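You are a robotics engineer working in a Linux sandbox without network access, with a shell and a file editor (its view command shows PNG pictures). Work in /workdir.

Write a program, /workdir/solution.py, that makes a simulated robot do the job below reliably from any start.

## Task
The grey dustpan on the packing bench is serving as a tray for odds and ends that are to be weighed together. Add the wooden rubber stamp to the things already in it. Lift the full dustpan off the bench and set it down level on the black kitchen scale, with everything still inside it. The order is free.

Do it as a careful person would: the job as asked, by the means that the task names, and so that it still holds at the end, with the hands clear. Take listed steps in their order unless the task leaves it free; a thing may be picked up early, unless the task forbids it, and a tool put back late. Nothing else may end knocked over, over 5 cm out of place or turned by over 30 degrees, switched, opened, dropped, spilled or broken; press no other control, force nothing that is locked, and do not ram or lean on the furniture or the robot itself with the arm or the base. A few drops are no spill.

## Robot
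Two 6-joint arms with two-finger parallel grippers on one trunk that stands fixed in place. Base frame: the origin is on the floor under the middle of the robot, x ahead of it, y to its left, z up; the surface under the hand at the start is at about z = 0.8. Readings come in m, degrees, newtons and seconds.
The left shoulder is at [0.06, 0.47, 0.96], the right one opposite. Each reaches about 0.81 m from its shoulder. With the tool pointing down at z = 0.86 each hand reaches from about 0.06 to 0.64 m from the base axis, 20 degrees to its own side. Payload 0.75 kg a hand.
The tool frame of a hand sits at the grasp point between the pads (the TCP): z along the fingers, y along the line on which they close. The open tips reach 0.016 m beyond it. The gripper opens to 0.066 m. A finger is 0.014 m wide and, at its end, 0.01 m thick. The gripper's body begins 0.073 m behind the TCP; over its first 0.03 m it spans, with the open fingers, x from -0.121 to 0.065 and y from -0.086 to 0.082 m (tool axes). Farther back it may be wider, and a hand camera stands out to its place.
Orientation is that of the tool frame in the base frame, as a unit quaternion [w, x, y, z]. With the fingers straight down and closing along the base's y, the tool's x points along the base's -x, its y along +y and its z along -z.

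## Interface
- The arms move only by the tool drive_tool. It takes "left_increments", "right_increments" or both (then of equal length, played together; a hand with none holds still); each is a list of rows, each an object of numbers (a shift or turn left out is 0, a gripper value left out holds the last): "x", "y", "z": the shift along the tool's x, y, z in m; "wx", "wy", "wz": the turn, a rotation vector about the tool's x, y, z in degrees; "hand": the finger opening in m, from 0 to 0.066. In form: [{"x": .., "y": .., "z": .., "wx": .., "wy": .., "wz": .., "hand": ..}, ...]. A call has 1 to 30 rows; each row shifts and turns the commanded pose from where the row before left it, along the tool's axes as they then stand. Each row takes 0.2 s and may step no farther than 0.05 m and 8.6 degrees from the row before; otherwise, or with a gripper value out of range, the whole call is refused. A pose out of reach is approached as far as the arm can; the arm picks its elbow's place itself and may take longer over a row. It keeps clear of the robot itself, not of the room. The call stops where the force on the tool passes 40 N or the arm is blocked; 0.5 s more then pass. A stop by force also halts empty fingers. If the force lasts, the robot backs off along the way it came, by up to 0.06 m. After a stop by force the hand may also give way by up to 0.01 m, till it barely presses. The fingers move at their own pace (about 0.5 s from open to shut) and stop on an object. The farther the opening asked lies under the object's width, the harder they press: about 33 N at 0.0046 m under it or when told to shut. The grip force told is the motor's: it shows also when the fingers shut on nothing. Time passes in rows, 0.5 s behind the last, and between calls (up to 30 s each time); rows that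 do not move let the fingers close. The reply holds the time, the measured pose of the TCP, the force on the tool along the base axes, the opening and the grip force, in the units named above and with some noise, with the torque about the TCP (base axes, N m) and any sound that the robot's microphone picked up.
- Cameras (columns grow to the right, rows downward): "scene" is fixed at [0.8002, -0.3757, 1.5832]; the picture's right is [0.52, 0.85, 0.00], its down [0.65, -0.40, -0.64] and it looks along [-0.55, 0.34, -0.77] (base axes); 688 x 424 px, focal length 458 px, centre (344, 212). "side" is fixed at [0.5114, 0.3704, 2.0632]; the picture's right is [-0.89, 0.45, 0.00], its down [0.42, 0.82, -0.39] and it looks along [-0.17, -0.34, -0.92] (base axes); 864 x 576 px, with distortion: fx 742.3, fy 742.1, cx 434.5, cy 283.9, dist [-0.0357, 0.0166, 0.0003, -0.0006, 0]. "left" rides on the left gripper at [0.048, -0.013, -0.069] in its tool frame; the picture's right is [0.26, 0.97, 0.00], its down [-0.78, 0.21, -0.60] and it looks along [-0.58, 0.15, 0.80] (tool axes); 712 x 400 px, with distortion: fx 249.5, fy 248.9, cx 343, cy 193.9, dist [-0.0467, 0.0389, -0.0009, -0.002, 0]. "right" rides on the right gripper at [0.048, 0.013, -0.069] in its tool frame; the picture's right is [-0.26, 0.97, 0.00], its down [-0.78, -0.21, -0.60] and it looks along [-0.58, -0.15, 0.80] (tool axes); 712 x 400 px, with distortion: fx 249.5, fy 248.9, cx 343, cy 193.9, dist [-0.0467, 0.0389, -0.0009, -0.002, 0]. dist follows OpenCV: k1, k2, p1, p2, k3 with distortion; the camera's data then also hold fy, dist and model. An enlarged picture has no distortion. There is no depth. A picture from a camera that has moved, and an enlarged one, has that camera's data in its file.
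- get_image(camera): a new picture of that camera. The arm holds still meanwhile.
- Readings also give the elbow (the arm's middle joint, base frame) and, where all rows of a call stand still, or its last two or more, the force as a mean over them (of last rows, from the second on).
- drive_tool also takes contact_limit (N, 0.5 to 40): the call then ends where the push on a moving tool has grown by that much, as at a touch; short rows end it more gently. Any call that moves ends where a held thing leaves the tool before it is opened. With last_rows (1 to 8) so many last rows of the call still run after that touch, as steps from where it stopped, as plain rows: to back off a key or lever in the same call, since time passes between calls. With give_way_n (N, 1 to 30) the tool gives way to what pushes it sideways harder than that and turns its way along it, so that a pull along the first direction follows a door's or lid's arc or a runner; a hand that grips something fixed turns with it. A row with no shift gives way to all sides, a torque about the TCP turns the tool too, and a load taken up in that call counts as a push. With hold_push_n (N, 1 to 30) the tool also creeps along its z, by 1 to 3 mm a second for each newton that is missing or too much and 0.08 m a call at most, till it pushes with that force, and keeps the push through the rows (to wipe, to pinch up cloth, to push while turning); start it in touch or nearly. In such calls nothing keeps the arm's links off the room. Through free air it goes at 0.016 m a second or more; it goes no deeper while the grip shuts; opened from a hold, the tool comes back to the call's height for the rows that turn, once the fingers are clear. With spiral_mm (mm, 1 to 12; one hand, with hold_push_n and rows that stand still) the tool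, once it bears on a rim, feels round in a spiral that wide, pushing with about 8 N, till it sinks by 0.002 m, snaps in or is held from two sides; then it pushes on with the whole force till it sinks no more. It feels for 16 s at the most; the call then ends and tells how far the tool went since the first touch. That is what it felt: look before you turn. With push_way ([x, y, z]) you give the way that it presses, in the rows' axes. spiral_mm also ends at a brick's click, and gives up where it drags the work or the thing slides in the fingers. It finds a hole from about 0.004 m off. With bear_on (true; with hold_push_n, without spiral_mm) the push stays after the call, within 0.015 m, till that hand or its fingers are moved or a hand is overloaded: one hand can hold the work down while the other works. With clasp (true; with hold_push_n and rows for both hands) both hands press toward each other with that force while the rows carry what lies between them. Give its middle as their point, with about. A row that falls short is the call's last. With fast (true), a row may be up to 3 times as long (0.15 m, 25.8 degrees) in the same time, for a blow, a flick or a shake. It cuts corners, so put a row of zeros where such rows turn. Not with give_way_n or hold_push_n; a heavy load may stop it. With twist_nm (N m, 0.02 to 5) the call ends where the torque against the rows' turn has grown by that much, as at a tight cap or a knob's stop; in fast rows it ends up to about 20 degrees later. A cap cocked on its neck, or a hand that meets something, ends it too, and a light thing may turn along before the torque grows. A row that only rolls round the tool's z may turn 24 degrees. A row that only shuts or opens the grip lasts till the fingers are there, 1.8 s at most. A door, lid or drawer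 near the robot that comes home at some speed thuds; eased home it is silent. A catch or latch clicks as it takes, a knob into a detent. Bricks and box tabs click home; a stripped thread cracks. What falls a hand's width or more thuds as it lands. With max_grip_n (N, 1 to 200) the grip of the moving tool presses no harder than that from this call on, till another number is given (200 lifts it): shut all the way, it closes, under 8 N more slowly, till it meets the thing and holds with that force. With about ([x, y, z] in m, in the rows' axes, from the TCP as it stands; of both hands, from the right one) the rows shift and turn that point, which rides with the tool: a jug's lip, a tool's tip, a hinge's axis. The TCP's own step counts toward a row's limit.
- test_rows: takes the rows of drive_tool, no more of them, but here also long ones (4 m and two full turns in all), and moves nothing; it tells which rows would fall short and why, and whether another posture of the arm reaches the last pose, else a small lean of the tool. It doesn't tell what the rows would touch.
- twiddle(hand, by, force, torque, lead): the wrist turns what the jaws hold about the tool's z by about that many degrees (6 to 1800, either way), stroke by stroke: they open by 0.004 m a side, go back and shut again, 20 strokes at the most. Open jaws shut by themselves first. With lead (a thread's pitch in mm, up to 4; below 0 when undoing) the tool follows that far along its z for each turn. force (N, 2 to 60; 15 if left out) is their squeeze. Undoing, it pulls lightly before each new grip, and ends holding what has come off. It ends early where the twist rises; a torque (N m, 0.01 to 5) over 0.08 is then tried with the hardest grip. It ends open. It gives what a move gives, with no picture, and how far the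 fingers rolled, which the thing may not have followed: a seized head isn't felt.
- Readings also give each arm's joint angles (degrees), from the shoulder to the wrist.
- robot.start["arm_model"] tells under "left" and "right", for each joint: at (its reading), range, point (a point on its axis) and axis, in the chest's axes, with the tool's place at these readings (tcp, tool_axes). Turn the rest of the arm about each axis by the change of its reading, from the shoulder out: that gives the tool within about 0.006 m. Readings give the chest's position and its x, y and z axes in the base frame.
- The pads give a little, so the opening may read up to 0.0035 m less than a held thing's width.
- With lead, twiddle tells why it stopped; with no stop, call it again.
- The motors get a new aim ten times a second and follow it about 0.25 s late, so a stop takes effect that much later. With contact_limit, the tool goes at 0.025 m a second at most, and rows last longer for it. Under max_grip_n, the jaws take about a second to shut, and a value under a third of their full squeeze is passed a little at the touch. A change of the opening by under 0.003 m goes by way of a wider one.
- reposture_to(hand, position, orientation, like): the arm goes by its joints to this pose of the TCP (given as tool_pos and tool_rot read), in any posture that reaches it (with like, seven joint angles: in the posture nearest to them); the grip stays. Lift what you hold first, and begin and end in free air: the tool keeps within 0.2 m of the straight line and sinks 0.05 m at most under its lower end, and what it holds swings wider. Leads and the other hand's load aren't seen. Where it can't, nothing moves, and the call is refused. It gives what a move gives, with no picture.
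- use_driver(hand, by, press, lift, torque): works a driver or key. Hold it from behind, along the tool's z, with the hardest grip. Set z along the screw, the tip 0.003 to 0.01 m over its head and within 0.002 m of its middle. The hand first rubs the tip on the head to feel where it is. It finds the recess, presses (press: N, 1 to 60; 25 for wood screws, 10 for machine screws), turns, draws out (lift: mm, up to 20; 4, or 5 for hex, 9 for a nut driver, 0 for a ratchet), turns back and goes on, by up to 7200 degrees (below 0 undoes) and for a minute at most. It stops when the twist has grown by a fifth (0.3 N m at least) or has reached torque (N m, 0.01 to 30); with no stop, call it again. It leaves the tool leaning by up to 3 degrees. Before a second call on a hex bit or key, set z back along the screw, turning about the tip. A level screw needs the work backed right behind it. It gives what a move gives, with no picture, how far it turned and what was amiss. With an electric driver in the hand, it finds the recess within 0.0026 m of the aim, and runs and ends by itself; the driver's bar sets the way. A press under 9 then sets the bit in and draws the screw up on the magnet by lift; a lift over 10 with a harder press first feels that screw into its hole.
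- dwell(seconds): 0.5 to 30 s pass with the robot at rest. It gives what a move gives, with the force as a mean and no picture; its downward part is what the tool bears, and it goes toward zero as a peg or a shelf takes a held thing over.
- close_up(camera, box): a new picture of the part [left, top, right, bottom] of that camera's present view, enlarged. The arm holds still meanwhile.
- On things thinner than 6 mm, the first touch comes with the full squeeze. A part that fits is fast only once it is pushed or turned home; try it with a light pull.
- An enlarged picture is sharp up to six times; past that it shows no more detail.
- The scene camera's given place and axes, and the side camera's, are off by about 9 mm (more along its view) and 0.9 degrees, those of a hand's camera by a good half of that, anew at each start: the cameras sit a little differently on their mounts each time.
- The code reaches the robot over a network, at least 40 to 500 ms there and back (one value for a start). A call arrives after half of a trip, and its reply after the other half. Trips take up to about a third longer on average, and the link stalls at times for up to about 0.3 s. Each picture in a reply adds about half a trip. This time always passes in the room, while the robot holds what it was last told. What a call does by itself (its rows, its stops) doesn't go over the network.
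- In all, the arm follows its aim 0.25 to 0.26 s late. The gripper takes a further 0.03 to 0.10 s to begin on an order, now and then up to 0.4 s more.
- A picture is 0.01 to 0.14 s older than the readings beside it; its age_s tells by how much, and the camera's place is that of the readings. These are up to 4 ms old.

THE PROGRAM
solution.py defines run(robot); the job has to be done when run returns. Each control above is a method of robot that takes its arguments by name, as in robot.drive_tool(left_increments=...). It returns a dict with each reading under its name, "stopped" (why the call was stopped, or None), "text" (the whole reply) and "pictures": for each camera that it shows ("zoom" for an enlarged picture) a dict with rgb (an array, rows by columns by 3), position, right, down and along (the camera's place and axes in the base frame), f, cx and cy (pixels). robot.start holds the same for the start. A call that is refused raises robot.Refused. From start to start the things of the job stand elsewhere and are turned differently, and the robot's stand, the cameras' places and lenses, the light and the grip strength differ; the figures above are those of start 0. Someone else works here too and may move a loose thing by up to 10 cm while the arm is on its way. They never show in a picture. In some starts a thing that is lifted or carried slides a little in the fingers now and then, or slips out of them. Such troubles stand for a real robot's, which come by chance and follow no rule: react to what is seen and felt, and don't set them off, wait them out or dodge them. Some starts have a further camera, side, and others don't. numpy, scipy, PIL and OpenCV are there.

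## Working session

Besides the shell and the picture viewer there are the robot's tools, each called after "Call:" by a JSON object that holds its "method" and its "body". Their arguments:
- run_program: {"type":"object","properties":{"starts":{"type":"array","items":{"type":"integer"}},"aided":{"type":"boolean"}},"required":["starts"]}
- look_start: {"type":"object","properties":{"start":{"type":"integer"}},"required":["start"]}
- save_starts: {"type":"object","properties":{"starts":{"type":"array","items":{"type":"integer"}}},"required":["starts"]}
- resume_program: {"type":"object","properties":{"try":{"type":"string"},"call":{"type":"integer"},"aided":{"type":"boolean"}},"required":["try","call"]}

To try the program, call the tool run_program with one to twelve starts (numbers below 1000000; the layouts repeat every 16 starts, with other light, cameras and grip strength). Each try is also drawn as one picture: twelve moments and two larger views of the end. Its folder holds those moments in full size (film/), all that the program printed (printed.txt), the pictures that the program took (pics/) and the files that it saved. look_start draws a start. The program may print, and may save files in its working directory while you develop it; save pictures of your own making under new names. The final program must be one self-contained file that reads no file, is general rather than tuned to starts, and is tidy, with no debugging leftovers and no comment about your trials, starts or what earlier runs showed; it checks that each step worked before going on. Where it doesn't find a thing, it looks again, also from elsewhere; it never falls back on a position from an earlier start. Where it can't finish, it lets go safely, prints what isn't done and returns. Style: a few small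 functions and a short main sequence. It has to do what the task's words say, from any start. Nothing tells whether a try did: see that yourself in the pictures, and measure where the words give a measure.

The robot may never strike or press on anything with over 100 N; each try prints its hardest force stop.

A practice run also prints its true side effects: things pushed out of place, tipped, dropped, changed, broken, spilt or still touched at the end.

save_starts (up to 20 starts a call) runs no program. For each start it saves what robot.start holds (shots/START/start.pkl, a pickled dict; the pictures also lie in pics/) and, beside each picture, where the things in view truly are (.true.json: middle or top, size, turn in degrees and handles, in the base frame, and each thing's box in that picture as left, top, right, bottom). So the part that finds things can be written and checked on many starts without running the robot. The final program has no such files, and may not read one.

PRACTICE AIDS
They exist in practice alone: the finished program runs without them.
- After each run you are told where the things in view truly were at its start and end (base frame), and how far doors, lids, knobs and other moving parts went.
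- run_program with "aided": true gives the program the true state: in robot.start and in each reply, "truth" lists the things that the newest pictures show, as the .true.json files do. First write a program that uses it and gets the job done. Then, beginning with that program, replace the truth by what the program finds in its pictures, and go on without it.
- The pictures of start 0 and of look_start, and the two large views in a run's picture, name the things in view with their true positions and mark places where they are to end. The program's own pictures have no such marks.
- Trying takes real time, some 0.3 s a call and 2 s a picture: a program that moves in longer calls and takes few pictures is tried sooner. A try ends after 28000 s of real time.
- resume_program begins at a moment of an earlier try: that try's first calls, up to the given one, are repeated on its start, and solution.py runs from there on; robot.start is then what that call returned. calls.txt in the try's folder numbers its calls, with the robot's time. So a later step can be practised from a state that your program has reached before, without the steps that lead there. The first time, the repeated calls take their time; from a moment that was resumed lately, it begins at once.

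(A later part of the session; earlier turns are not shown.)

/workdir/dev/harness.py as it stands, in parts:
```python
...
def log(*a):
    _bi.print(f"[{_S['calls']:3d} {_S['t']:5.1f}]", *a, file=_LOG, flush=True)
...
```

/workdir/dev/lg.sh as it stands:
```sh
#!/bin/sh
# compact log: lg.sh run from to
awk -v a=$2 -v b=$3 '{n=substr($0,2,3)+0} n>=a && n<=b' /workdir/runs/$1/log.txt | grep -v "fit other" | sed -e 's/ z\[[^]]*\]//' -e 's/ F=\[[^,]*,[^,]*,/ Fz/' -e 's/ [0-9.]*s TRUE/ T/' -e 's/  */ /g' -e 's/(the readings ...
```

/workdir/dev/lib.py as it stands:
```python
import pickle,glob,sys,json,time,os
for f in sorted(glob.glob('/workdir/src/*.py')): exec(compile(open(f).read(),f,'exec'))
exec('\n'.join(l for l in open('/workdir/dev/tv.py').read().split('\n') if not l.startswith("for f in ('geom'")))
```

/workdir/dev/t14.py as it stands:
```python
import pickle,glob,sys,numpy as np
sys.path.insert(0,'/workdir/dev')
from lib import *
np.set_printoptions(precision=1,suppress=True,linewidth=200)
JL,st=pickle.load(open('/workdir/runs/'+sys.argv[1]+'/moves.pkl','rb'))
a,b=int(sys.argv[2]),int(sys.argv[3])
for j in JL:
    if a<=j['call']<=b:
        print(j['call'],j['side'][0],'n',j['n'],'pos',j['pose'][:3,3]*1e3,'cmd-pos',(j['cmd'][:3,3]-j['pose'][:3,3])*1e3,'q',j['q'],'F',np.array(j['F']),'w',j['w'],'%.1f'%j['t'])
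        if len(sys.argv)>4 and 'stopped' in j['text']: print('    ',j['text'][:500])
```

Call:
{"method": "run_program", "body": {"starts": [138,139,140,141,142,143,144,145], "aided": true}}

```text
start 138: the program ran to its end; ended at 303 s after 127 calls; force stops 1, the hardest at 40 N; side effects: none; picture: runs/019_start138/film.png
truly, at the start (base frame, m): rubber stamp middle [0.472, -0.15, 0.839], turned 140.0 degrees; dustpan top [0.4, 0.087, 0.805], turned 0.0 degrees; dustpan middle [0.362, 0.087, 0.832], turned 0.0 degrees; kitchen scale pan top [0.375, -0.332, 0.824], turned 0.0 degrees; empty tape core middle [0.4, 0.147, 0.828], turned -90.0 degrees; marker pen middle [0.425, 0.037, 0.813], turned -90.0 degrees; kitchen scale middle [0.375, -0.35, 0.812], turned 0.0 degrees; fragile label middle [0.548, -0.097, 0.801], turned -90.0 degrees; heavy label middle [0.621, -0.097, 0.801], turned -90.0 degrees; label backing sheet middle [0.585, -0.15, 0.8], turned -90.0 degrees; kitchen scale tare button middle [0.453, -0.456, 0.825], slid to -0.0 (shut 0.0, open 0.002); sponge middle [0.57, 0.29, 0.816]; this way up label middle [0.548, -0.203, 0.801], turned -90.0 degrees; spare tape roll middle [0.705, 0.06, 0.824], turned -90.0 degrees; packing slip middle [0.56, -0.362, 0.8]; checked label middle [0.621, -0.203, 0.801], turned -90.0 degrees
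truly, at the end (base frame, m): rubber stamp middle [0.437, -0.29, 0.867], turned 1.0 degrees; dustpan top [0.38, -0.309, 0.829], turned -2.0 degrees; dustpan middle [0.342, -0.307, 0.856], turned -2.0 degrees; kitchen scale pan top [0.375, -0.332, 0.824], turned 0.0 degrees; marker pen middle [0.4, -0.359, 0.837], turned -87.0 degrees; kitchen scale middle [0.375, -0.35, 0.812], turned 0.0 degrees; kitchen scale tare button middle [0.453, -0.456, 0.825], slid to -0.0 (shut 0.0, open 0.002); empty tape core middle [0.379, -0.242, 0.852], turned -91.0 degrees
truly, parts that move: kitchen scale tare button slides from 0 (shut) to 2 (open) mm: -0 at the start, -0 to -0 on the way, -0 at the end
Looking again, since the right arm was stopped: stopped in row 2 (right hand): the force on the tool passed its limit at 40 N (the readings are from after the stop); the commanded pose is now the measured one.
Looking again, since the dustpan is not where it was seen.
Done: the dustpan is on the scale, with the stamp and its other things in it.

start 139: the program ran to its end; ended at 361 s after 188 calls; force stops 0; side effects: none; picture: runs/019_start139/film.png
truly, at the start (base frame, m): rubber stamp middle [0.368, -0.072, 0.839], turned 9.0 degrees; dustpan top [0.4, 0.187, 0.805], turned 0.0 degrees; dustpan middle [0.362, 0.187, 0.832], turned 0.0 degrees; kitchen scale pan top [0.375, -0.232, 0.824], turned 0.0 degrees; kitchen scale middle [0.375, -0.25, 0.812], turned 0.0 degrees; empty tape core middle [0.4, 0.247, 0.828], turned -90.0 degrees; marker pen middle [0.425, 0.137, 0.813], turned -90.0 degrees; kitchen scale tare button middle [0.453, -0.356, 0.825], slid to -0.0 (shut 0.0, open 0.002); this way up label middle [0.548, -0.103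, 0.801], turned -90.0 degrees; packing slip middle [0.56, -0.262, 0.8]; fragile label middle [0.548, 0.003, 0.801], turned -90.0 degrees; label backing sheet middle [0.585, -0.05, 0.8], turned -90.0 degrees; checked label middle [0.621, -0.103, 0.801], turned -90.0 degrees; heavy label middle [0.621, 0.003, 0.801], turned -90.0 degrees; sponge middle [0.57, 0.39, 0.816]; packing slip middle [0.56, -0.425, 0.8]
truly, at the end (base frame, m): rubber stamp middle [0.359, -0.258, 0.867], turned 106.0 degrees; dustpan top [0.378, -0.221, 0.829], turned 2.0 degrees; dustpan middle [0.34, -0.222, 0.856], turned 2.0 degrees; kitchen scale pan top [0.375, -0.232, 0.824], turned 0.0 degrees; kitchen scale tare button middle [0.453, -0.356, 0.825], slid to -0.0 (shut 0.0, open 0.002); marker pen middle [0.416, -0.269, 0.838], turned -88.0 degrees; kitchen scale middle [0.375, -0.25, 0.812], turned 0.0 degrees; empty tape core middle [0.378, -0.162, 0.852], turned -90.0 degrees
truly, parts that move: kitchen scale tare button slides from 0 (shut) to 2 (open) mm: -0 at the start, -0 to -0 on the way, -0 at the end
Looking again, since the stamp is not where it was seen.
Looking again, since the dustpan is not where it was seen.
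Done: the dustpan is on the scale, with the stamp and its other things in it.

start 140: the program ran to its end; ended at 311 s after 162 calls; force stops 0; side effects: none; picture: runs/019_start140/film.png
truly, at the start (base frame, m): rubber stamp middle [0.481, -0.05, 0.839], turned -86.0 degrees; dustpan top [0.4, 0.137, 0.805], turned 0.0 degrees; dustpan middle [0.362, 0.137, 0.832], turned 0.0 degrees; kitchen scale pan top [0.375, -0.282, 0.824], turned 0.0 degrees; empty tape core middle [0.4, 0.198, 0.828], turned -90.0 degrees; marker pen middle [0.425, 0.087, 0.813], turned -90.0 degrees; kitchen scale middle [0.375, -0.3, 0.812], turned 0.0 degrees; kitchen scale tare button middle [0.453, -0.406, 0.825], slid to -0.0 (shut 0.0, open 0.002); fragile label middle [0.548, -0.047, 0.801], turned -90.0 degrees; this way up label middle [0.548, -0.153, 0.801], turned -90.0 degrees; packing slip middle [0.56, -0.312, 0.8]; label backing sheet middle [0.585, -0.1, 0.8], turned -90.0 degrees; heavy label middle [0.621, -0.047, 0.801], turned -90.0 degrees; sponge middle [0.57, 0.34, 0.816]; checked label middle [0.621, -0.153, 0.801], turned -90.0 degrees; spare tape roll middle [0.705, 0.11, 0.824], turned -90.0 degrees
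truly, at the end (base frame, m): rubber stamp middle [0.382, -0.291, 0.867], turned -89.0 degrees; dustpan top [0.38, -0.256, 0.829], turned -2.0 degrees; dustpan middle [0.342, -0.255, 0.856], turned -2.0 degrees; kitchen scale pan top [0.375, -0.282, 0.824], turned 0.0 degrees; marker pen middle [0.346, -0.308, 0.835], turned -55.0 degrees; kitchen scale tare button middle [0.453, -0.406, 0.825], slid to -0.0 (shut 0.0, open 0.002); kitchen scale middle [0.375, -0.3, 0.812], turned 0.0 degrees; empty tape core middle [0.379, -0.197, 0.852], turned -96.0 degrees
truly, parts that move: kitchen scale tare button slides from 0 (shut) to 2 (open) mm: -0 at the start, -0 to -0 on the way, -0 at the end; spray bottle trigger turns from 0 (shut) to 20 (open) degrees: -0 at the start, -0 to -0 on the way, -0 at the end; top desk pedestal drawer slides from 0 (shut) to 455 (open) mm: 0 at the start, 0 to 0 on the way, 0 at the end
Looking again, since the dustpan is not where it was seen.
Done: the dustpan is on the scale, with the stamp and its other things in it.

start 141: the program ran to its end; ended at 564 s after 322 calls; force stops 1, the hardest at 40 N; side effects: none; picture: runs/019_start141/film.png
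truly, at the start (base frame, m): rubber stamp middle [0.468, -0.076, 0.839], turned 114.0 degrees; dustpan top [0.4, 0.137, 0.805], turned 0.0 degrees; dustpan middle [0.362, 0.137, 0.832], turned 0.0 degrees; kitchen scale pan top [0.375, -0.282, 0.824], turned 0.0 degrees; marker pen middle [0.425, 0.087, 0.813], turned -90.0 degrees; empty tape core middle [0.4, 0.197, 0.828], turned -90.0 degrees; kitchen scale middle [0.375, -0.3, 0.812], turned 0.0 degrees; this way up label middle [0.548, -0.153, 0.801], turned -90.0 degrees; kitchen scale tare button middle [0.453, -0.406, 0.825], slid to -0.0 (shut 0.0, open 0.002); fragile label middle [0.548, -0.047, 0.801], turned -90.0 degrees; packing slip middle [0.56, -0.312, 0.8]; label backing sheet middle [0.585, -0.1, 0.8], turned -90.0 degrees; checked label middle [0.621, -0.153, 0.801], turned -90.0 degrees; heavy label middle [0.621, -0.047, 0.801], turned -90.0 degrees
truly, at the end (base frame, m): rubber stamp middle [0.332, -0.307, 0.866], turned 99.0 degrees; dustpan top [0.358, -0.277, 0.829], turned 2.0 degrees; dustpan middle [0.32, -0.278, 0.856], turned 2.0 degrees; kitchen scale pan top [0.375, -0.282, 0.824], turned 0.0 degrees; marker pen middle [0.366, -0.329, 0.836], turned -95.0 degrees; kitchen scale tare button middle [0.452, -0.406, 0.825], slid to -0.0 (shut 0.0, open 0.002); kitchen scale middle [0.375, -0.3, 0.812], turned 0.0 degrees; empty tape core middle [0.342, -0.218, 0.852], turned -89.0 degrees
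truly, parts that move: kitchen scale tare button slides from 0 (shut) to 2 (open) mm: -0 at the start, -0 to -0 on the way, -0 at the end; top desk pedestal drawer slides from 0 (shut) to 455 (open) mm: 0 at the start, 0 to 0 on the way, 0 at the end
Looking again, since the stamp is not where it was seen.
Looking again, since the right arm was stopped: stopped in row 1 (right hand): the force on the tool passed its limit at 40 N (the readings are from after the stop); the commanded pose is now the measured one.
Not done: the dustpan is not on the scale.

start 142: the program ran to its end; ended at 404 s after 212 calls; force stops 3, the hardest at 43 N; side effects: none; picture: runs/019_start142/film.png
truly, at the start (base frame, m): rubber stamp middle [0.427, -0.045, 0.839], turned -162.0 degrees; dustpan top [0.4, 0.137, 0.805], turned 0.0 degrees; dustpan middle [0.362, 0.137, 0.832], turned 0.0 degrees; kitchen scale pan top [0.375, -0.282, 0.824], turned 0.0 degrees; empty tape core middle [0.4, 0.198, 0.828], turned -90.0 degrees; marker pen middle [0.425, 0.087, 0.813], turned -90.0 degrees; fragile label middle [0.548, -0.047, 0.801], turned -90.0 degrees; kitchen scale middle [0.375, -0.3, 0.812], turned 0.0 degrees; sponge middle [0.57, 0.34, 0.816]; heavy label middle [0.621, -0.047, 0.801], turned -90.0 degrees; label backing sheet middle [0.585, -0.1, 0.8], turned -90.0 degrees; this way up label middle [0.548, -0.153, 0.801], turned -90.0 degrees; spare tape roll middle [0.705, 0.11, 0.824], turned -90.0 degrees; kitchen scale tare button middle [0.453, -0.406, 0.825], slid to -0.0 (shut 0.0, open 0.002)
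truly, at the end (base frame, m): rubber stamp middle [0.424, -0.251, 0.867], turned -90.0 degrees; dustpan top [0.373, -0.258, 0.829], turned -1.0 degrees; dustpan middle [0.335, -0.257, 0.856], turned -1.0 degrees; kitchen scale pan top [0.375, -0.282, 0.824], turned 0.0 degrees; marker pen middle [0.388, -0.309, 0.836], turned -93.0 degrees; kitchen scale tare button middle [0.453, -0.406, 0.825], slid to -0.0 (shut 0.0, open 0.002); kitchen scale middle [0.375, -0.3, 0.812], turned 0.0 degrees; empty tape core middle [0.37, -0.202, 0.852], turned -95.0 degrees
truly, parts that move: kitchen scale tare button slides from 0 (shut) to 2 (open) mm: -0 at the start, -0 to -0 on the way, -0 at the end; top desk pedestal drawer slides from 0 (shut) to 455 (open) mm: 0 at the start, 0 to 0 on the way, 0 at the end
Looking again, since the left arm was stopped: stopped in row 1 (left hand): the force on the tool passed its limit at 40 N (the readings are from after the stop); the commanded pose is now the measured one.
Looking again, since the right arm was stopped: stopped in row 1 (right hand): the force on the tool passed its limit at 43 N (the readings are from after the stop); the commanded pose is now the measured one.
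Looking again, since the right arm was stopped: stopped in row 1 (right hand): the force on the tool passed its limit at 40 N (the readings are from after the stop); the commanded pose is now the measured one.
Done: the dustpan is on the scale, with the stamp and its other things in it.

start 143: the program ran to its end; ended at 439 s after 176 calls; force stops 1, the hardest at 40 N; side effects: none; picture: runs/019_start143/film.png
truly, at the start (base frame, m): rubber stamp middle [0.428, -0.045, 0.839], turned -38.0 degrees; dustpan top [0.4, 0.187, 0.805], turned 0.0 degrees; dustpan middle [0.362, 0.187, 0.832], turned 0.0 degrees; kitchen scale pan top [0.375, -0.232, 0.824], turned 0.0 degrees; kitchen scale middle [0.375, -0.25, 0.812], turned 0.0 degrees; empty tape core middle [0.4, 0.248, 0.828], turned -90.0 degrees; marker pen middle [0.425, 0.137, 0.813], turned -90.0 degrees; this way up label middle [0.548, -0.103, 0.801], turned -90.0 degrees; fragile label middle [0.548, 0.003, 0.801], turned -90.0 degrees; label backing sheet middle [0.585, -0.05, 0.8], turned -90.0 degrees; kitchen scale tare button middle [0.453, -0.356, 0.825], slid to -0.0 (shut 0.0, open 0.002); packing slip middle [0.56, -0.262, 0.8]; checked label middle [0.621, -0.103, 0.801], turned -90.0 degrees; heavy label middle [0.621, 0.003, 0.801], turned -90.0 degrees; sponge middle [0.57, 0.39, 0.816]; packing slip middle [0.56, -0.425, 0.8]
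truly, at the end (base frame, m): rubber stamp middle [0.437, -0.257, 0.847], turned 170.0 degrees; dustpan top [0.376, -0.209, 0.829], turned 1.0 degrees; dustpan middle [0.338, -0.21, 0.856], turned 1.0 degrees; kitchen scale pan top [0.375, -0.232, 0.824], turned 0.0 degrees; kitchen scale tare button middle [0.453, -0.356, 0.825], slid to -0.0 (shut 0.0, open 0.002); marker pen middle [0.398, -0.26, 0.837], turned -92.0 degrees; kitchen scale middle [0.375, -0.25, 0.812], turned 0.0 degrees
truly, parts that move: kitchen scale tare button slides from 0 (shut) to 2 (open) mm: -0 at the start, -0 to -0 on the way, -0 at the end
Looking again, since the left arm was stopped: stopped in row 3 (left hand): the force on the tool passed its limit at 40 N (the readings are from after the stop); the commanded pose is now the measured one.
Looking again, since no arm reaches both the thing and its place.
Done: the dustpan is on the scale, with the stamp and its other things in it.

start 144: the program ran to its end; ended at 396 s after 187 calls; force stops 0; side effects: none; picture: runs/019_start144/film.png
truly, at the start (base frame, m): rubber stamp middle [0.363, -0.114, 0.839], turned -146.0 degrees; dustpan top [0.4, 0.137, 0.805], turned 0.0 degrees; dustpan middle [0.362, 0.137, 0.832], turned 0.0 degrees; kitchen scale pan top [0.375, -0.282, 0.824], turned 0.0 degrees; marker pen middle [0.425, 0.087, 0.813], turned -90.0 degrees; empty tape core middle [0.4, 0.197, 0.828], turned -90.0 degrees; kitchen scale middle [0.375, -0.3, 0.812], turned 0.0 degrees; fragile label middle [0.548, -0.047, 0.801], turned -90.0 degrees; this way up label middle [0.548, -0.153, 0.801], turned -90.0 degrees; kitchen scale tare button middle [0.453, -0.406, 0.825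], slid to -0.0 (shut 0.0, open 0.002); label backing sheet middle [0.585, -0.1, 0.8], turned -90.0 degrees; heavy label middle [0.621, -0.047, 0.801], turned -90.0 degrees; packing slip middle [0.56, -0.312, 0.8]; checked label middle [0.621, -0.153, 0.801], turned -90.0 degrees; sponge middle [0.57, 0.34, 0.816]; spare tape roll middle [0.705, 0.11, 0.824], turned -90.0 degrees
truly, at the end (base frame, m): rubber stamp middle [0.342, -0.294, 0.843], turned -96.0 degrees; dustpan top [0.371, -0.268, 0.829], turned 0.0 degrees; dustpan middle [0.333, -0.268, 0.856], turned 0.0 degrees; kitchen scale pan top [0.375, -0.282, 0.824], turned 0.0 degrees; marker pen middle [0.407, -0.317, 0.838], turned -89.0 degrees; kitchen scale tare button middle [0.453, -0.406, 0.825], slid to -0.0 (shut 0.0, open 0.002); kitchen scale middle [0.375, -0.3, 0.812], turned 0.0 degrees; empty tape core middle [0.372, -0.208, 0.852], turned -91.0 degrees
truly, parts that move: kitchen scale tare button slides from 0 (shut) to 2 (open) mm: -0 at the start, -0 to -0 on the way, -0 at the end; top desk pedestal drawer slides from 0 (shut) to 455 (open) mm: 0 at the start, 0 to 0 on the way, 0 at the end
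Looking again, since the fingers missed the dustpan.
Looking again, since the dustpan slipped out of the fingers.
Done: the dustpan is on the scale, with the stamp and its other things in it.

start 145: the program ran to its end; ended at 279 s after 134 calls; force stops 0; side effects: none; picture: runs/019_start145/film.png
truly, at the start (base frame, m): rubber stamp middle [0.459, -0.114, 0.839], turned 12.0 degrees; dustpan top [0.4, 0.137, 0.805], turned 0.0 degrees; dustpan middle [0.362, 0.137, 0.832], turned 0.0 degrees; kitchen scale pan top [0.375, -0.282, 0.824], turned 0.0 degrees; marker pen middle [0.425, 0.087, 0.813], turned -90.0 degrees; empty tape core middle [0.4, 0.197, 0.828], turned -90.0 degrees; fragile label middle [0.548, -0.047, 0.801], turned -90.0 degrees; kitchen scale middle [0.375, -0.3, 0.812], turned 0.0 degrees; label backing sheet middle [0.585, -0.1, 0.8], turned -90.0 degrees; heavy label middle [0.621, -0.047, 0.801], turned -90.0 degrees; this way up label middle [0.548, -0.153, 0.801], turned -90.0 degrees; sponge middle [0.57, 0.34, 0.816]; kitchen scale tare button middle [0.453, -0.406, 0.825], slid to -0.0 (shut 0.0, open 0.002); spare tape roll middle [0.705, 0.11, 0.824], turned -90.0 degrees; checked label middle [0.621, -0.153, 0.801], turned -90.0 degrees; packing slip middle [0.56, -0.312, 0.8]
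truly, at the end (base frame, m): rubber stamp middle [0.361, -0.282, 0.867], turned 85.0 degrees; dustpan top [0.38, -0.253, 0.829], turned -1.0 degrees; dustpan middle [0.343, -0.253, 0.856], turned -1.0 degrees; kitchen scale pan top [0.375, -0.282, 0.824], turned 0.0 degrees; marker pen middle [0.395, -0.304, 0.836], turned -91.0 degrees; kitchen scale tare button middle [0.453, -0.406, 0.825], slid to -0.0 (shut 0.0, open 0.002); kitchen scale middle [0.375, -0.3, 0.812], turned 0.0 degrees; empty tape core middle [0.38, -0.193, 0.852], turned -91.0 degrees
truly, parts that move: kitchen scale tare button slides from 0 (shut) to 2 (open) mm: -0 at the start, -0 to -0 on the way, -0 at the end
Done: the dustpan is on the scale, with the stamp and its other things in it.
```

```bash
cd /workdir && cat > dev/fl.sh <<'E'
#!/bin/bash
# lines after each FAULT / before each STOPPED
grep -v -E "fit other| move | grip 0\.|load|after touch" runs/$1/log.txt | sed -E 's/ +/ /g; s/ z\[[^]]*\]//; s/ [0-9.]+s TRUE/ T/; s/ h\[[^]]*\]$/&/; s/moved=.*w=/w=/; s/stopped in row.*//; s/(top\[[^]]*\]) (yaw [^ ]* tilt [^ ]*) h.*/\1 \2/' | awk -v a=$2 -v b=$3 '{s=$0; gsub(/[\[\]]/," ",s); split(s,f," "); if (f[1]>=a && f[1]<=b) print}' | cut -c1-135
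E
chmod +x dev/fl.sh; for r in 138 141 142 143 144; do echo == $r; grep -E "FAULT|STOPPED|PRINT" runs/019_start$r/log.txt | cut -c1-90 | grep -v "arm was"; done
```

```text
== 138
[ 10   6.5] FAULT stamp before take -0.052 -0.085
[ 28  70.9] FAULT pan under stamp 0.011 -0.099
[ 50 112.6] STOPPED stopped in row 2 (right hand): the force on the tool passed its limit 
[ 63 129.2] FAULT dustpan before take -0.074 0.053
[ 68 171.9] PRINT Looking again, since the dustpan is not where it was seen.
[ 83 212.3] FAULT scale 0.039 0.076
[127 296.9] PRINT Done: the dustpan is on the scale, with the stamp and its other things i
== 141
[ 10   6.6] FAULT stamp before take -0.079 -0.023
[ 15  41.0] PRINT Looking again, since the stamp is not where it was seen.
[ 34  86.6] FAULT pan under stamp -0.024 -0.065
[ 57 123.8] FAULT dustpan before take 0.01 0.08
[116 234.9] FAULT scale 0.068 -0.006
[139 265.8] STOPPED stopped in row 1 (right hand): the force on the tool passed its limit 
[322 562.6] PRINT Not done: the dustpan is not on the scale.
== 142
[ 10   6.4] FAULT stamp before take -0.067 -0.047
[ 23  60.3] FAULT pan under stamp -0.031 -0.075
[ 53 110.0] FAULT dustpan before take -0.047 0.023
[ 67 153.6] STOPPED stopped in row 1 (left hand): the force on the tool passed its limit a
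[131 268.0] STOPPED stopped in row 1 (right hand): the force on the tool passed its limit 
[157 311.9] STOPPED stopped in row 1 (right hand): the force on the tool passed its limit 
[180 351.3] FAULT scale 0.025 0.047
[212 400.1] PRINT Done: the dustpan is on the scale, with the stamp and its other things i
== 143
[ 10   6.6] FAULT stamp before take -0.029 -0.05
[ 26  64.4] FAULT pan under stamp 0.007 -0.058
[ 38  85.9] STOPPED stopped in row 3 (left hand): the force on the tool passed its limit a
[ 63 183.1] PRINT Looking again, since no arm reaches both the thing and its place.
[ 85 279.3] FAULT dustpan before take -0.018 -0.05
[142 380.7] FAULT scale 0.001 -0.042
[176 433.8] PRINT Done: the dustpan is on the scale, with the stamp and its other things i
== 144
[ 10   7.0] FAULT stamp before take -0.061 0.013
[ 25  62.4] FAULT pan under stamp -0.061 -0.012
[ 52 113.6] FAULT dustpan before take -0.055 -0.028
[ 65 146.8] PRINT Looking again, since the fingers missed the dustpan.
[124 272.1] FAULT scale -0.056 -0.02
[127 277.4] PRINT Looking again, since the dustpan slipped out of the fingers.
[187 391.0] PRINT Done: the dustpan is on the scale, with the stamp and its other things i
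```

```bash
cd /workdir && dev/fl.sh 019_start138 28 50; echo; dev/fl.sh 019_start143 26 38; echo; dev/fl.sh 019_start141 116 150 | grep -v "fit pan"; echo; dev/fl.sh 019_start142 53 67;  dev/fl.sh 019_start142 114 131
```

```text
[ 28 70.9] right grip 0 w=0.0294 g=32.9 F=[-10.9, -6.0, 2.0]
[ 28 70.9] FAULT pan under stamp 0.011 -0.099
[ 29 70.9] fit stamp scene q=0.03 (439 -175 858 | -2.4 1.2 139.8) d[25 54 4 0 0 -1] T yaw 140.0 tilt 1 h[0.473, -0.149, 0.861]
[ 29 70.9] fit stamp scene q=0.00 (414 -229 854 | -2.3 1.3 140.4) d[0 0 0 0 0 0] T yaw 140.0 tilt 1 h[0.473, -0.149, 0.861]
[ 34 82.6] fit pan scene q=0.42 (414 43 819 | 0.8 -0.7 -0.6) d[-3 57 9 1 -2 -1] T top[0.4, 0.087, 0.805] yaw 0.0 tilt 0
[ 34 82.6] fit pan scene q=0.26 (410 -11 811 | 0.1 0.9 2.1) d[-8 4 1 0 0 2] T top[0.4, 0.087, 0.805] yaw 0.0 tilt 0
[ 35 82.6] fit pan scene q=0.75 (406 84 809 | 0.3 1.0 -0.1) T top[0.4, 0.087, 0.805] yaw 0.0 tilt 0
[ 35 82.6] fit pan scene q=0.75 (406 83 810 | 0.3 1.0 -0.0) d[ 0 -1 1 0 0 0] T top[0.4, 0.087, 0.805] yaw 0.0 tilt 0
[ 36 82.6] fit pan scene q=0.72 (407 82 810 | -0.0 0.8 0.0) d[ 1 -1 0 0 0 0] T top[0.4, 0.087, 0.805] yaw 0.0 tilt 0
[ 36 82.6] fit pan scene q=0.72 (407 83 810 | -0.0 0.8 0.0) d[1 0 0 0 0 0] T top[0.4, 0.087, 0.805] yaw 0.0 tilt 0
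[ 37 82.6] fit stamp scene q=0.08 (424 8 932 | -2.7 0.5 74.8) d[38 32 2 -1 0 -6] T yaw 80.0 tilt 4 h[0.443, 0.05, 0.933]
[ 37 82.6] fit stamp scene q=0.04 (378 -41 929 | -2.2 -0.0 80.5) d[ -8 -18 0 0 0 0] T yaw 80.0 tilt 4 h[0.443, 0.05, 0.933]
[ 45 102.5] fit pan scene q=0.71 (407 83 810 | -0.0 0.9 0.0) d[0 0 0 0 0 0] T top[0.4, 0.087, 0.805] yaw 0.0 tilt 0
[ 45 102.5] fit pan scene q=0.71 (407 83 810 | 0.0 0.8 0.0) d[0 0 0 0 0 0] T top[0.4, 0.087, 0.805] yaw 0.0 tilt 0
[ 46 102.5] fit stamp scene q=0.25 (417 119 919 | -5.1 1.6 73.0) d[ 43 42 -10 -3 -1 -7] T yaw 80.0 tilt 4 h[0.433, 0.096, 0.93]
[ 46 102.5] fit stamp scene q=0.05 (379 87 930 | -2.2 -0.1 80.2) d[ 4 10 0 0 0 0] T yaw 80.0 tilt 4 h[0.433, 0.096, 0.93]
[ 50 112.6] STOPPED 
[ 50 112.6] PRINT Looking again, since the right arm was stopped: 

[ 26 64.4] left grip 0 w=0.0294 g=33.3 F=[4.3, -5.5, 5.0]
[ 26 64.4] FAULT pan under stamp 0.007 -0.058
[ 27 64.4] fit stamp scene q=0.40 (406 -65 831 | -0.0 -5.2 141.7) d[26 47 -4 1 0 2] T yaw -37.0 tilt 0 h[0.425, -0.047, 0.861]
[ 27 64.4] fit stamp scene q=0.05 (363 -101 835 | 0.2 -4.1 139.9) d[-18 11 0 0 0 0] T yaw -37.0 tilt 0 h[0.425, -0.047, 0.861]
[ 32 74.0] fit pan scene q=0.55 (388 178 782 | 2.8 3.9 -1.2) d[-13 46 -10 3 3 0] T top[0.4, 0.187, 0.805] yaw 0.0 tilt 0
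[ 32 74.0] fit pan scene q=0.35 (394 143 793 | 0.1 0.8 -0.4) d[-7 12 1 0 0 1] T top[0.4, 0.187, 0.805] yaw 0.0 tilt 0
[ 33 74.0] fit stamp scene q=0.44 (411 139 907 | 7.1 -4.6 97.5) d[39 58 -4 4 3 3] T yaw -82.0 tilt 6 h[0.427, 0.149, 0.933]
[ 33 74.0] fit stamp scene q=0.07 (376 92 910 | 1.5 -3.2 96.3) d[ 3 10 0 0 0 2] T yaw -82.0 tilt 6 h[0.427, 0.149, 0.933]
[ 35 79.3] fit pan scene q=0.67 (394 190 792 | 0.2 0.5 -0.1) d[0 7 0 0 0 1] T top[0.4, 0.187, 0.805] yaw 0.0 tilt 0
[ 35 79.3] fit pan scene q=0.67 (394 190 792 | 0.1 0.9 -0.2) d[0 8 0 0 0 1] T top[0.4, 0.187, 0.805] yaw 0.0 tilt 0
[ 36 79.3] fit stamp scene q=0.29 (396 187 895 | 5.8 -5.2 97.2) d[ 31 53 -16 4 2 3] T yaw -83.0 tilt 7 h[0.42, 0.201, 0.933]
[ 36 79.3] fit stamp scene q=0.03 (363 125 911 | 1.4 -3.2 94.6) d[-2 -9 0 0 0 0] T yaw -83.0 tilt 7 h[0.42, 0.201, 0.933]
[ 38 85.9] STOPPED 
[ 38 85.9] PRINT Looking again, since the left arm was stopped: 

[116 234.9] right grip 0 w=0.0027 g=25.7 F=[-2.7, -4.6, 7.0]
[116 234.9] FAULT scale 0.068 -0.006
[121 239.2] fit scale scene q=0.81 (378 -301 823 | -1.0 0.1 -0.9) d[-61 11 5 0 0 -10] T yaw 0.0 tilt 0 c[0.375, -0.3, 0.812]
[121 239.2] fit scale scene q=0.26 (440 -299 819 | -1.2 -0.1 7.3) d[ 1 13 0 0 0 -1] T yaw 0.0 tilt 0 c[0.375, -0.3, 0.812]
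[124 243.8] fit scale scene q=0.82 (372 -305 819 | -1.4 -0.1 -0.8) d[-1 0 0 0 0 0] T yaw 0.0 tilt 0 c[0.375, -0.3, 0.812]
[124 243.8] fit scale scene q=0.82 (372 -305 819 | -1.4 -0.1 -0.8) d[-1 0 0 0 0 0] T yaw 0.0 tilt 0 c[0.375, -0.3, 0.812]
[127 248.4] fit scale scene q=0.82 (370 -308 816 | -1.4 0.2 -1.2) d[-2 -3 -3 0 0 0] T yaw 0.0 tilt 0 c[0.375, -0.3, 0.812]
[127 248.4] fit scale scene q=0.82 (372 -306 819 | -1.3 -0.0 -0.9) d[ 0 -1 0 0 0 0] T yaw 0.0 tilt 0 c[0.375, -0.3, 0.812]
[139 265.8] STOPPED 
[139 265.8] PRINT Looking again, since the right arm was stopped: 
[141 270.4] right touch w=0.0027 g=26.5 F=[-0.6, 0.1, 4.8] 
[148 278.1] fit stamp scene q=0.57 (325 -332 885 | -2.1 -3.1 97.1) d[ 7 10 9 0 -1 1] T yaw 99.0 tilt 0 h[0.355, -0.303, 0.888]
[148 278.1] fit stamp scene q=0.57 (317 -341 876 | -2.1 -2.7 97.0) d[-2 1 1 0 -1 1] T yaw 99.0 tilt 0 h[0.355, -0.303, 0.888]
[148 278.1] plan right tool (262 -336 849 | 11.6 -11.9 88.0) -> (274 -321 849 | 11.7 -11.8 88.5) place (355 -282 824 | 0.0 0.0 -0.9) 0.

[ 53 110.0] fit stamp scene q=0.56 (438 148 841 | -3.1 1.7 93.0) d[ 6 -11 11 0 1 -1] T yaw -89.0 tilt 0 h[0.45, 0.145, 0.865]
[ 53 110.0] fit stamp scene q=0.56 (431 156 831 | -3.0 1.0 92.1) d[ 0 -4 1 0 0 -2] T yaw -89.0 tilt 0 h[0.45, 0.145, 0.865]
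[ 53 110.0] plan left tool (321 158 825 | -11.7 -11.8 -88.7) -> (294 29 825 | -11.7 -11.8 -88.8) place (375 -10 800 | 0.0 0.0 0.7) 0.0s
[ 53 110.0] FAULT dustpan before take -0.047 0.023
[ 57 134.9] fit pan left q=0.77 (398 139 797 | 0.6 -0.0 -1.1) d[42 -3 -3 1 0 -7] T top[0.4, 0.137, 0.805] yaw 0.0 tilt 0
[ 59 139.7] fit pan left q=0.74 (398 137 796 | 0.4 0.3 -1.7) d[ 1 -2 -1 0 0 -1] T top[0.4, 0.137, 0.805] yaw 0.0 tilt 0
[ 61 143.6] fit pan left q=0.76 (398 137 795 | 0.0 -0.3 -0.7) d[ 0 0 -1 0 -1 1] T top[0.4, 0.137, 0.805] yaw 0.0 tilt 0
[ 67 153.6] STOPPED 
[ 67 153.6] PRINT Looking again, since the left arm was stopped: 
[117 247.4] fit pan right q=0.68 (373 -1 789 | -0.9 0.4 0.2) d[ 0 11 -11 -1 0 -1] T top[0.371, 0.004, 0.805] yaw 0.0 tilt 0
[119 251.7] fit pan right q=0.68 (375 2 789 | -0.2 -1.1 -0.4) d[ 1 2 0 1 -2 -1] T top[0.371, 0.004, 0.805] yaw 0.0 tilt 0
[122 256.2] fit pan right q=0.59 (375 5 789 | -0.2 -1.2 1.0) d[ 0 3 -1 0 0 1] T top[0.371, 0.004, 0.805] yaw 0.0 tilt 0
[131 268.0] STOPPED 
[131 268.0] PRINT Looking again, since the right arm was stopped: 
```

```bash
cd /workdir && python3 dev/t14.py 019_start142 60 68 | cut -c1-160; python3 dev/t14.py 019_start142 121 132 | cut -c1-160; python3 dev/t14.py 019_start142 150 158 | cut -c1-160; dev/lg.sh 019_start142 122 131 170
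```

```text
60 l n 3 pos [322.7 196.8 902. ] cmd-pos [ 0.9 -0.5  9.7] q [ 40.1   6.  115.6  15.   50.4 -60.3] F [-3.7  2.2  4.1] w 0.0659 143.6
62 l n 1 pos [323.2 196.6 900.5] cmd-pos [ 0.4 -0.3 11.2] q [ 40.    6.2 115.6  15.   50.2 -60.7] F [-4.4  3.2  1.7] w 0.0234 147.3
63 l n 9 pos [325.  175.4 830.5] cmd-pos [-7.4  2.6  0.6] q [ 42.5  15.9 118.6  19.5  35.1 -62.9] F [ 0.5  1.9 17.5] w 0.0232 149.7
64 l n 2 pos [324.  175.  829.2] cmd-pos [-13.6   5.9  -8.4] q [ 42.8  16.  118.8  19.2  34.6 -62.7] F [-1.4  6.4 25.7] w 0.0237 150.7
65 l n 2 pos [319.3 173.9 826.1] cmd-pos [-15.3  10.4 -14.2] q [ 43.6  16.1 119.2  18.6  34.3 -62.1] F [-1.1  4.6 31.6] w 0.0234 151.8
66 l n 1 pos [316.1 173.6 825.2] cmd-pos [-13.8  15.1 -19.1] q [ 43.7  16.2 119.2  19.   34.9 -62.5] F [-9.1  7.  36.4] w 0.0228 152.6
67 l n 1 pos [316.6 172.7 828.4] cmd-pos [-12.8  20.7 -27.4] q [ 43.6  15.8 119.2  19.5  34.9 -63.2] F [-3.5  3.6  5.4] w 0.0234 153.6
68 l n 8 pos [312.1 212.6 959.3] cmd-pos [  1.9   8.4 -13.9] q [ 39.   -2.1 113.6  13.8  60.3 -58.8] F [ 0.1 -0.8 -9.4] w 0.0235 155.8
121 r n 1 pos [291.3 -57.2 889.4] cmd-pos [-2.7 -1.7 -7.4] q [ 58.1  20.5  96.9   8.3  49.8 -36.1] F [3.  3.5 5.8] w 0.066 256.2
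123 r n 1 pos [290.8 -58.1 887.5] cmd-pos [-2.2 -0.8 -5.5] q [ 58.1  20.5  97.1   8.2  49.6 -36.1] F [1.5 2.3 5.1] w 0.0242 259.6
124 r n 8 pos [294.3 -36.8 816.8] cmd-pos [ -2.4  -1.  -10.4] q [ 58.8  30.6  95.8  10.5  40.5 -39.2] F [ -8.4 -14.9   9.2] w 0.0242 262.1
125 r n 1 pos [295.  -35.  816.5] cmd-pos [ -2.9  -2.6 -14.8] q [ 58.8  30.9  95.4  10.8  40.5 -39.8] F [ -8.8 -16.3  13.5] w 0.0237 262.9
126 r n 1 pos [295.3 -34.6 816.4] cmd-pos [ -3.8  -4.5 -19. ] q [ 58.8  30.9  95.4  10.8  40.4 -39.9] F [ -8.4 -13.4  19.8] w 0.0236 263.7
127 r n 1 pos [295.9 -34.2 816.5] cmd-pos [ -5.2  -7.  -23.4] q [ 58.8  31.   95.4  10.8  40.2 -39.9] F [-10.6 -17.7  20.5] w 0.0236 264.5
128 r n 1 pos [296.  -34.2 816.5] cmd-pos [ -6.7  -9.4 -27.6] q [ 58.8  31.   95.4  10.9  40.3 -40.2] F [-4.3 -8.4 24.2] w 0.0236 265.4
129 r n 1 pos [296.  -34.3 816.5] cmd-pos [ -8.3 -11.9 -31.9] q [ 58.8  31.   95.3  10.9  40.3 -40. ] F [ -5.6 -10.7  25.3] w 0.0237 266.2
130 r n 1 pos [295.9 -34.3 816.4] cmd-pos [ -9.9 -14.3 -36. ] q [ 59.   31.   95.2   9.8  40.4 -39. ] F [ -8.  -15.5  26.2] w 0.0239 267.0
131 r n 1 pos [294.3 -32.5 816.8] cmd-pos [ -8.3 -16.1 -36.4] q [ 59.2  31.1  95.1  10.1  40.4 -39.1] F [1.7 3.6 1.7] w 0.0062 268.0
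132 r n 20 pos [297.  -29.2 816.7] cmd-pos [-11.  -19.4 -36.3] q [ 59.2  31.2  95.2  10.1  38.8 -39.5] F [1.3 3.4 9.6] w 0.0067 272.6
150 r n 1 pos [296.1 -51.1 887.9] cmd-pos [ -8.4 -10.7 -30.4] q [ 57.9  22.1  94.4   8.3  51.1 -36. ] F [2.6 1.4 4.9] w 0.0245 303.9
151 r n 9 pos [297.6 -29.2 816.5] cmd-pos [-10.9 -15.8 -38.2] q [ 59.   31.6  94.1  10.2  40.5 -38.3] F [ -7.4 -14.4  13. ] w 0.0242 306.3
152 r n 1 pos [299.1 -23.6 816.4] cmd-pos [-11.2 -20.2 -44.1] q [ 59.   32.2  93.3  11.2  40.  -39.6] F [ -9.6 -16.1  17.1] w 0.0242 307.2
153 r n 1 pos [299.5 -23.2 816.4] cmd-pos [-11.9 -25.  -49.5] q [ 59.   32.3  93.2  11.3  40.  -39.9] F [ -9.7 -11.7  19. ] w 0.0241 308.1
154 r n 1 pos [299.6 -23.3 816.4] cmd-pos [-12.8 -29.8 -54.7] q [ 59.1  32.3  93.1  10.7  40.2 -39.3] F [-10.2 -12.9  20.3] w 0.0241 308.9
155 r n 1 pos [299.6 -23.3 816.5] cmd-pos [-13.8 -34.7 -59.9] q [ 59.1  32.3  93.   10.7  40.3 -39.3] F [-9.5 -9.6 23.5] w 0.0242 309.7
156 r n 1 pos [299.6 -23.2 816.4] cmd-pos [-14.8 -39.8 -64.9] q [ 59.   32.4  93.   10.9  40.4 -39.4] F [-5.3 -1.1 28.3] w 0.0242 310.5
157 r n 1 pos [299.2 -22.7 816.2] cmd-pos [-15.4 -45.4 -69.6] q [ 59.   32.4  93.   11.1  40.2 -39.5] F [-0.1  0.8  3.4] w 0.0241 311.9
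158 r n 9 pos [293.8 -69.4 956.9] cmd-pos [  0.6 -15.8 -51.1] q [ 56.3  14.   92.9   9.2  60.1 -38.6] F [ -1.6  -1.  -10.1] w 0.0246 314.3
[122 256.2] fit pan right q=0.59 (375 5 789 | -0.2 -1.2 1.0) d[ 0 3 -1 0 0 1] T top[0.371, 0.004, 0.805] yaw 0.0 tilt 0 h[0.214, 0.004, 0.849]
[123 259.6] right grip 0.024 moved=[-0.5 -0.9 -1.9 -0.2 0.2 0.1] w=0.0242 g=0.0 Fz 5.1]
[130 267.0] right move (295 -36 812 | 10.8 -12.5 90.6) n=7 miss=[ 1.4 2.2 4.3 0.3 -0.6 0. ] w=0.0239 g=0.0 Fz 26.2]
[131 268.0] STOPPED stopped in row 1 (right hand): the force on the tool passed its limit at 43 N 
[131 268.0] PRINT Looking again, since the right arm was stopped: stopped in row 1 (right hand): the force on the tool passed its limit at 43 N 
```

```bash
cd /workdir && dev/lg.sh 019_start141 128 175 160 | grep -v -E "fit (scale|other)"; python3 dev/t14.py 019_start141 134 142 | cut -c1-160
```

```text
[128 252.7] right move (287 -180 866 | 14.5 -13.4 86.0) n=1 miss=[ 0.4 0.9 1.3 0.5 0.3 -0.1] w=0.0027 g=26.3 Fz -8.2]
[129 252.7] fit pan scene q=0.66 (370 -148 865 | 0.6 1.4 -1.0) d[4 3 5 1 0 0] T top[0.368, -0.146, 0.852] yaw 0.0 tilt 2 h[0.211, -0.147, 0.896]
[129 252.7] fit pan scene q=0.66 (372 -147 868 | 0.2 1.2 -1.0) d[6 4 7 1 0 0] T top[0.368, -0.146, 0.852] yaw 0.0 tilt 2 h[0.211, -0.147, 0.896]
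[130 255.3] right move (283 -224 860 | 14.7 -13.1 85.9) n=1 miss=[-0.9 1. 2.3 0.2 0. -0.4] w=0.0027 g=26.3 Fz -8.2]
[131 255.3] fit pan scene q=0.68 (365 -192 862 | 0.1 1.6 -1.5) d[-3 -1 2 0 0 -1] T top[0.363, -0.19, 0.847] yaw 0.0 tilt 1 h[0.207, -0.191, 0.892]
[131 255.3] fit pan scene q=0.67 (370 -189 867 | -0.1 1.0 -1.4) d[2 3 6 0 0 0] T top[0.363, -0.19, 0.847] yaw 0.0 tilt 1 h[0.207, -0.191, 0.892]
[132 257.9] right move (278 -268 856 | 14.8 -13.0 85.7) n=1 miss=[ 1.9 0.7 1. 0.3 -0.4 -0.1] w=0.0027 g=25.6 Fz -9.1]
[133 257.9] fit pan scene q=0.71 (364 -234 860 | 0.3 1.3 -1.3) d[-1 -1 0 1 0 0] T top[0.36, -0.235, 0.842] yaw 0.0 tilt 1 h[0.204, -0.235, 0.886]
[133 257.9] fit pan scene q=0.71 (364 -235 860 | 0.1 1.3 -1.2) d[-1 -1 0 0 0 0] T top[0.36, -0.235, 0.842] yaw 0.0 tilt 1 h[0.204, -0.235, 0.886]
[134 260.8] right move (276 -310 858 | 14.3 -13.3 86.0) n=1 miss=[1.4 0.6 0.3 0.5 0.1 0.3] w=0.0027 g=25.6 Fz -10.5]
[135 260.8] fit pan scene q=0.70 (360 -277 860 | 0.2 1.4 -0.6) d[-1 -1 -1 1 0 0] T top[0.358, -0.276, 0.842] yaw 1.0 tilt 1 h[0.202, -0.279, 0.887]
[135 260.8] fit pan scene q=0.70 (360 -277 860 | 0.2 1.4 -0.5) d[0 0 0 1 0 0] T top[0.358, -0.276, 0.842] yaw 1.0 tilt 1 h[0.202, -0.279, 0.887]
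[139 265.8] STOPPED stopped in row 1 (right hand): the force on the tool passed its limit at 40 N 
[139 265.8] PRINT Looking again, since the right arm was stopped: stopped in row 1 (right hand): the force on the tool passed its limit at 40 N 
[141 270.4] after touch TRUE top[0.363, -0.273, 0.83] yaw 0.0 tilt 1 h[0.205, -0.273, 0.872]
[141 270.4] right touch moved=[ 1. 0.8 0.1 0.2 -0.3 -0.2] w=0.0027 g=26.5 Fz 4.8] 
[142 271.4] right grip 0.027700000000000002 moved=[ 0. -0.2 0. -0.1 -0.1 0.3] w=0.0278 g=0.0 Fz 5.1]
[145 278.1] right move (240 -470 1130 | 0.0 -30.0 0.0) n=1 miss=[ 0.4 -0.1 -0.7 0.6 -0.3 -0.1] w=0.0278 g=0.1 Fz -7.8]
[146 278.1] fit pan scene q=0.69 (373 -271 852 | -1.0 0.6 -1.1) d[13 6 -8 -1 -1 -1] T top[0.366, -0.274, 0.829] yaw 0.0 tilt 0 h[0.209, -0.274, 0.873]
[146 278.1] fit pan scene q=0.68 (380 -263 860 | -0.5 0.9 -1.4) d[19 13 0 -1 0 -1] T top[0.366, -0.274, 0.829] yaw 0.0 tilt 0 h[0.209, -0.274, 0.873]
[148 278.1] fit stamp scene q=0.57 (325 -332 885 | -2.1 -3.1 97.1) d[ 7 10 9 0 -1 1] T yaw 99.0 tilt 0 h[0.355, -0.303, 0.888]
[148 278.1] fit stamp scene q=0.57 (317 -341 876 | -2.1 -2.7 97.0) d[-2 1 1 0 -1 1] T yaw 99.0 tilt 0 h[0.355, -0.303, 0.888]
[148 278.1] plan right tool (262 -336 849 | 11.6 -11.9 88.0) -> (274 -321 849 | 11.7 -11.8 88.5) place (355 -282 824 | 0.0 0.0 -0.9) 0.0s
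[149 283.0] right grip 0.066 moved=[-1.4 0. 1.8 0.1 -0.1 -0.2] w=0.0657 g=0.0 Fz -8.1]
[151 288.1] right move (261 -372 984 | 11.6 -11.9 88.0) n=1 miss=[ 0.9 -1.8 6.5 -0.1 -0.9 -0.7] w=0.0657 g=0.0 Fz 2.9]
[152 288.1] fit pan right q=0.79 (369 -274 826 | 2.3 0.7 -3.6) d[25 24 2 2 1 -2] T top[0.366, -0.274, 0.829] yaw 0.0 tilt 0 h[0.209, -0.274, 0.873]
[153 292.2] right move (286 -341 950 | 13.7 -13.3 85.6) n=1 miss=[ 1.7 -0.4 1.6 -0.2 -0.6 0.8] w=0.0657 g=0.1 Fz 7.4]
[154 292.2] fit pan right q=0.76 (368 -273 824 | 2.0 0.7 -4.1) d[-1 1 -2 0 0 -1] T top[0.366, -0.274, 0.829] yaw 0.0 tilt 0 h[0.209, -0.274, 0.873]
[155 296.1] right move (284 -331 925 | 13.3 -13.1 85.1) n=1 miss=[ 0.3 0.2 0.4 -0.1 0.1 0.1] w=0.0657 g=0.1 Fz 7.3]
[156 296.1] fit pan right q=0.73 (368 -273 823 | 2.4 0.4 -4.0) d[ 0 0 -1 0 0 0] T top[0.366, -0.274, 0.829] yaw 0.0 tilt 0 h[0.209, -0.274, 0.873]
[157 299.8] right grip 0.024 moved=[-0.7 0.7 -1.6 0.2 0.2 -0.2] w=0.0238 g=0.0 Fz 5.5]
[158 302.1] right move (284 -308 847 | 13.4 -13.6 85.2) n=1 miss=[ 1. 0.1 1.3 0.1 -0.4 0. ] w=0.0238 g=0.0 Fz 7.0]
[159 303.0] right grip 0 moved=[-0.5 0.4 -0.5 0. 0.2 0. ] w=0.0028 g=25.3 Fz 10.2]
[160 303.0] fit pan scene q=0.68 (366 -277 846 | -1.1 0.4 -1.6) d[17 16 17 -1 -1 0] T top[0.366, -0.274, 0.83] yaw 0.0 tilt 1 h[0.209, -0.273, 0.872]
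[160 303.0] fit pan scene q=0.62 (353 -291 832 | -2.0 0.8 -1.4) d[ 4 2 3 -2 0 0] T top[0.366, -0.274, 0.83] yaw 0.0 tilt 1 h[0.209, -0.273, 0.872]
[162 306.9] right move (285 -308 879 | 13.3 -13.8 85.3) n=2 miss=[-0.3 0. 0.7 -0.1 0.3 -0.3] w=0.0028 g=25.9 Fz -15.6]
[163 306.9] fit pan scene q=0.66 (369 -275 880 | -0.7 0.6 -2.0) d[20 18 20 0 -1 0] T top[0.366, -0.275, 0.862] yaw -1.0 tilt 0 h[0.209, -0.273, 0.905]
[163 306.9] fit pan scene q=0.67 (365 -279 877 | -0.9 0.8 -2.1) d[16 15 16 -1 0 -1] T top[0.366, -0.275, 0.862] yaw -1.0 tilt 0 h[0.209, -0.273, 0.905]
[165 310.8] right move (281 -307 844 | 14.3 -13.6 86.0) n=2 miss=[ 3.5 1.2 3.3 0.3 -1.1 -0. ] w=0.0028 g=26.4 Fz 16.4]
[167 315.4] after touch TRUE top[0.364, -0.273, 0.83] yaw -1.0 tilt 1 h[0.207, -0.271, 0.872]
[167 315.4] right touch moved=[-1.5 0.2 -0.2 0.1 0.5 -0.7] w=0.0028 g=25.8 Fz 18.4] 
[168 316.4] right grip 0.027800000000000002 moved=[-0.4 -0.2 -2.2 -0. -0.1 0.7] w=0.0279 g=0.0 Fz 7.5]
[171 323.3] right move (240 -470 1130 | 0.0 -30.0 0.0) n=1 miss=[-0.5 -0.4 -0.4 0.6 -0.5 0.1] w=0.0279 g=0.1 Fz -8.3]
[172 323.3] fit pan scene q=0.72 (362 -277 844 | -1.1 1.0 -1.6) d[ 1 0 15 -1 0 -1] T top[0.363, -0.273, 0.829] yaw -1.0 tilt 0 h[0.207, -0.272, 0.873]
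[172 323.3] fit pan scene q=0.70 (352 -287 834 | -1.8 1.3 -1.6) d[ -9 -10 4 -2 0 -1] T top[0.363, -0.273, 0.829] yaw -1.0 tilt 0 h[0.207, -0.272, 0.873]
[174 323.3] fit stamp scene q=0.57 (323 -331 885 | -1.9 -3.0 96.1) d[ 9 9 9 0 -1 -1] T yaw 98.0 tilt 0 h[0.352, -0.302, 0.888]
[174 323.3] fit stamp scene q=0.57 (314 -340 876 | -2.1 -2.6 97.0) d[ 0 1 1 0 -1 0] T yaw 98.0 tilt 0 h[0.352, -0.302, 0.888]
[174 323.3] plan right tool (260 -334 849 | 11.6 -11.9 87.8) -> (274 -321 849 | 11.7 -11.8 88.5) place (355 -282 824 | 0.0 0.0 -0.9) 0.0s
[175 327.5] right grip 0.066 moved=[-0.4 -0.2 1.3 0.1 -0.1 -0.3] w=0.0658 g=0.1 Fz -8.7]
134 r n 4 pos [ 277.7 -309.4  857.9] cmd-pos [ 0.8 -0.7 30.1] q [ 24.1  -5.1 141.4  26.9  39.6 -83.3] F [ 11.9   7.  -10.5] w 0.0027 260.8
136 r n 2 pos [ 280.4 -309.3  847.1] cmd-pos [-1.7 -0.3 22. ] q [ 24.4  -3.7 142.7  28.5  35.4 -85.1] F [ 2.7 -1.2  5.6] w 0.0027 263.3
137 r n 1 pos [ 280.5 -308.5  845. ] cmd-pos [-4.6 -0.8 16.1] q [ 24.7  -3.2 142.7  28.6  34.9 -84.9] F [-6.4 -9.5 18.9] w 0.0027 264.1
138 r n 1 pos [ 280.6 -307.3  844.6] cmd-pos [-7.7 -2.6 10.5] q [ 24.7  -3.  142.6  29.1  34.9 -85.3] F [-14.2 -12.3  34.3] w 0.0027 264.9
139 r n 1 pos [ 280.8 -306.1  844.8] cmd-pos [-11.2  -5.6   5. ] q [ 24.7  -2.7 142.3  29.2  35.3 -85.3] F [ 0.1 -1.6  1.8] w 0.0027 265.8
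140 r n 20 pos [ 281.8 -305.3  844.9] cmd-pos [-12.2  -6.4   4.9] q [ 24.7  -2.7 142.3  29.6  34.9 -85.5] F [-0.6  0.1  4.8] w 0.0027 270.4
142 r n 1 pos [ 281.8 -305.5  844.9] cmd-pos [-12.2  -6.2   4.9] q [ 24.7  -2.7 142.3  29.7  34.9 -85.9] F [1.6 1.4 5.1] w 0.0278 271.4
```

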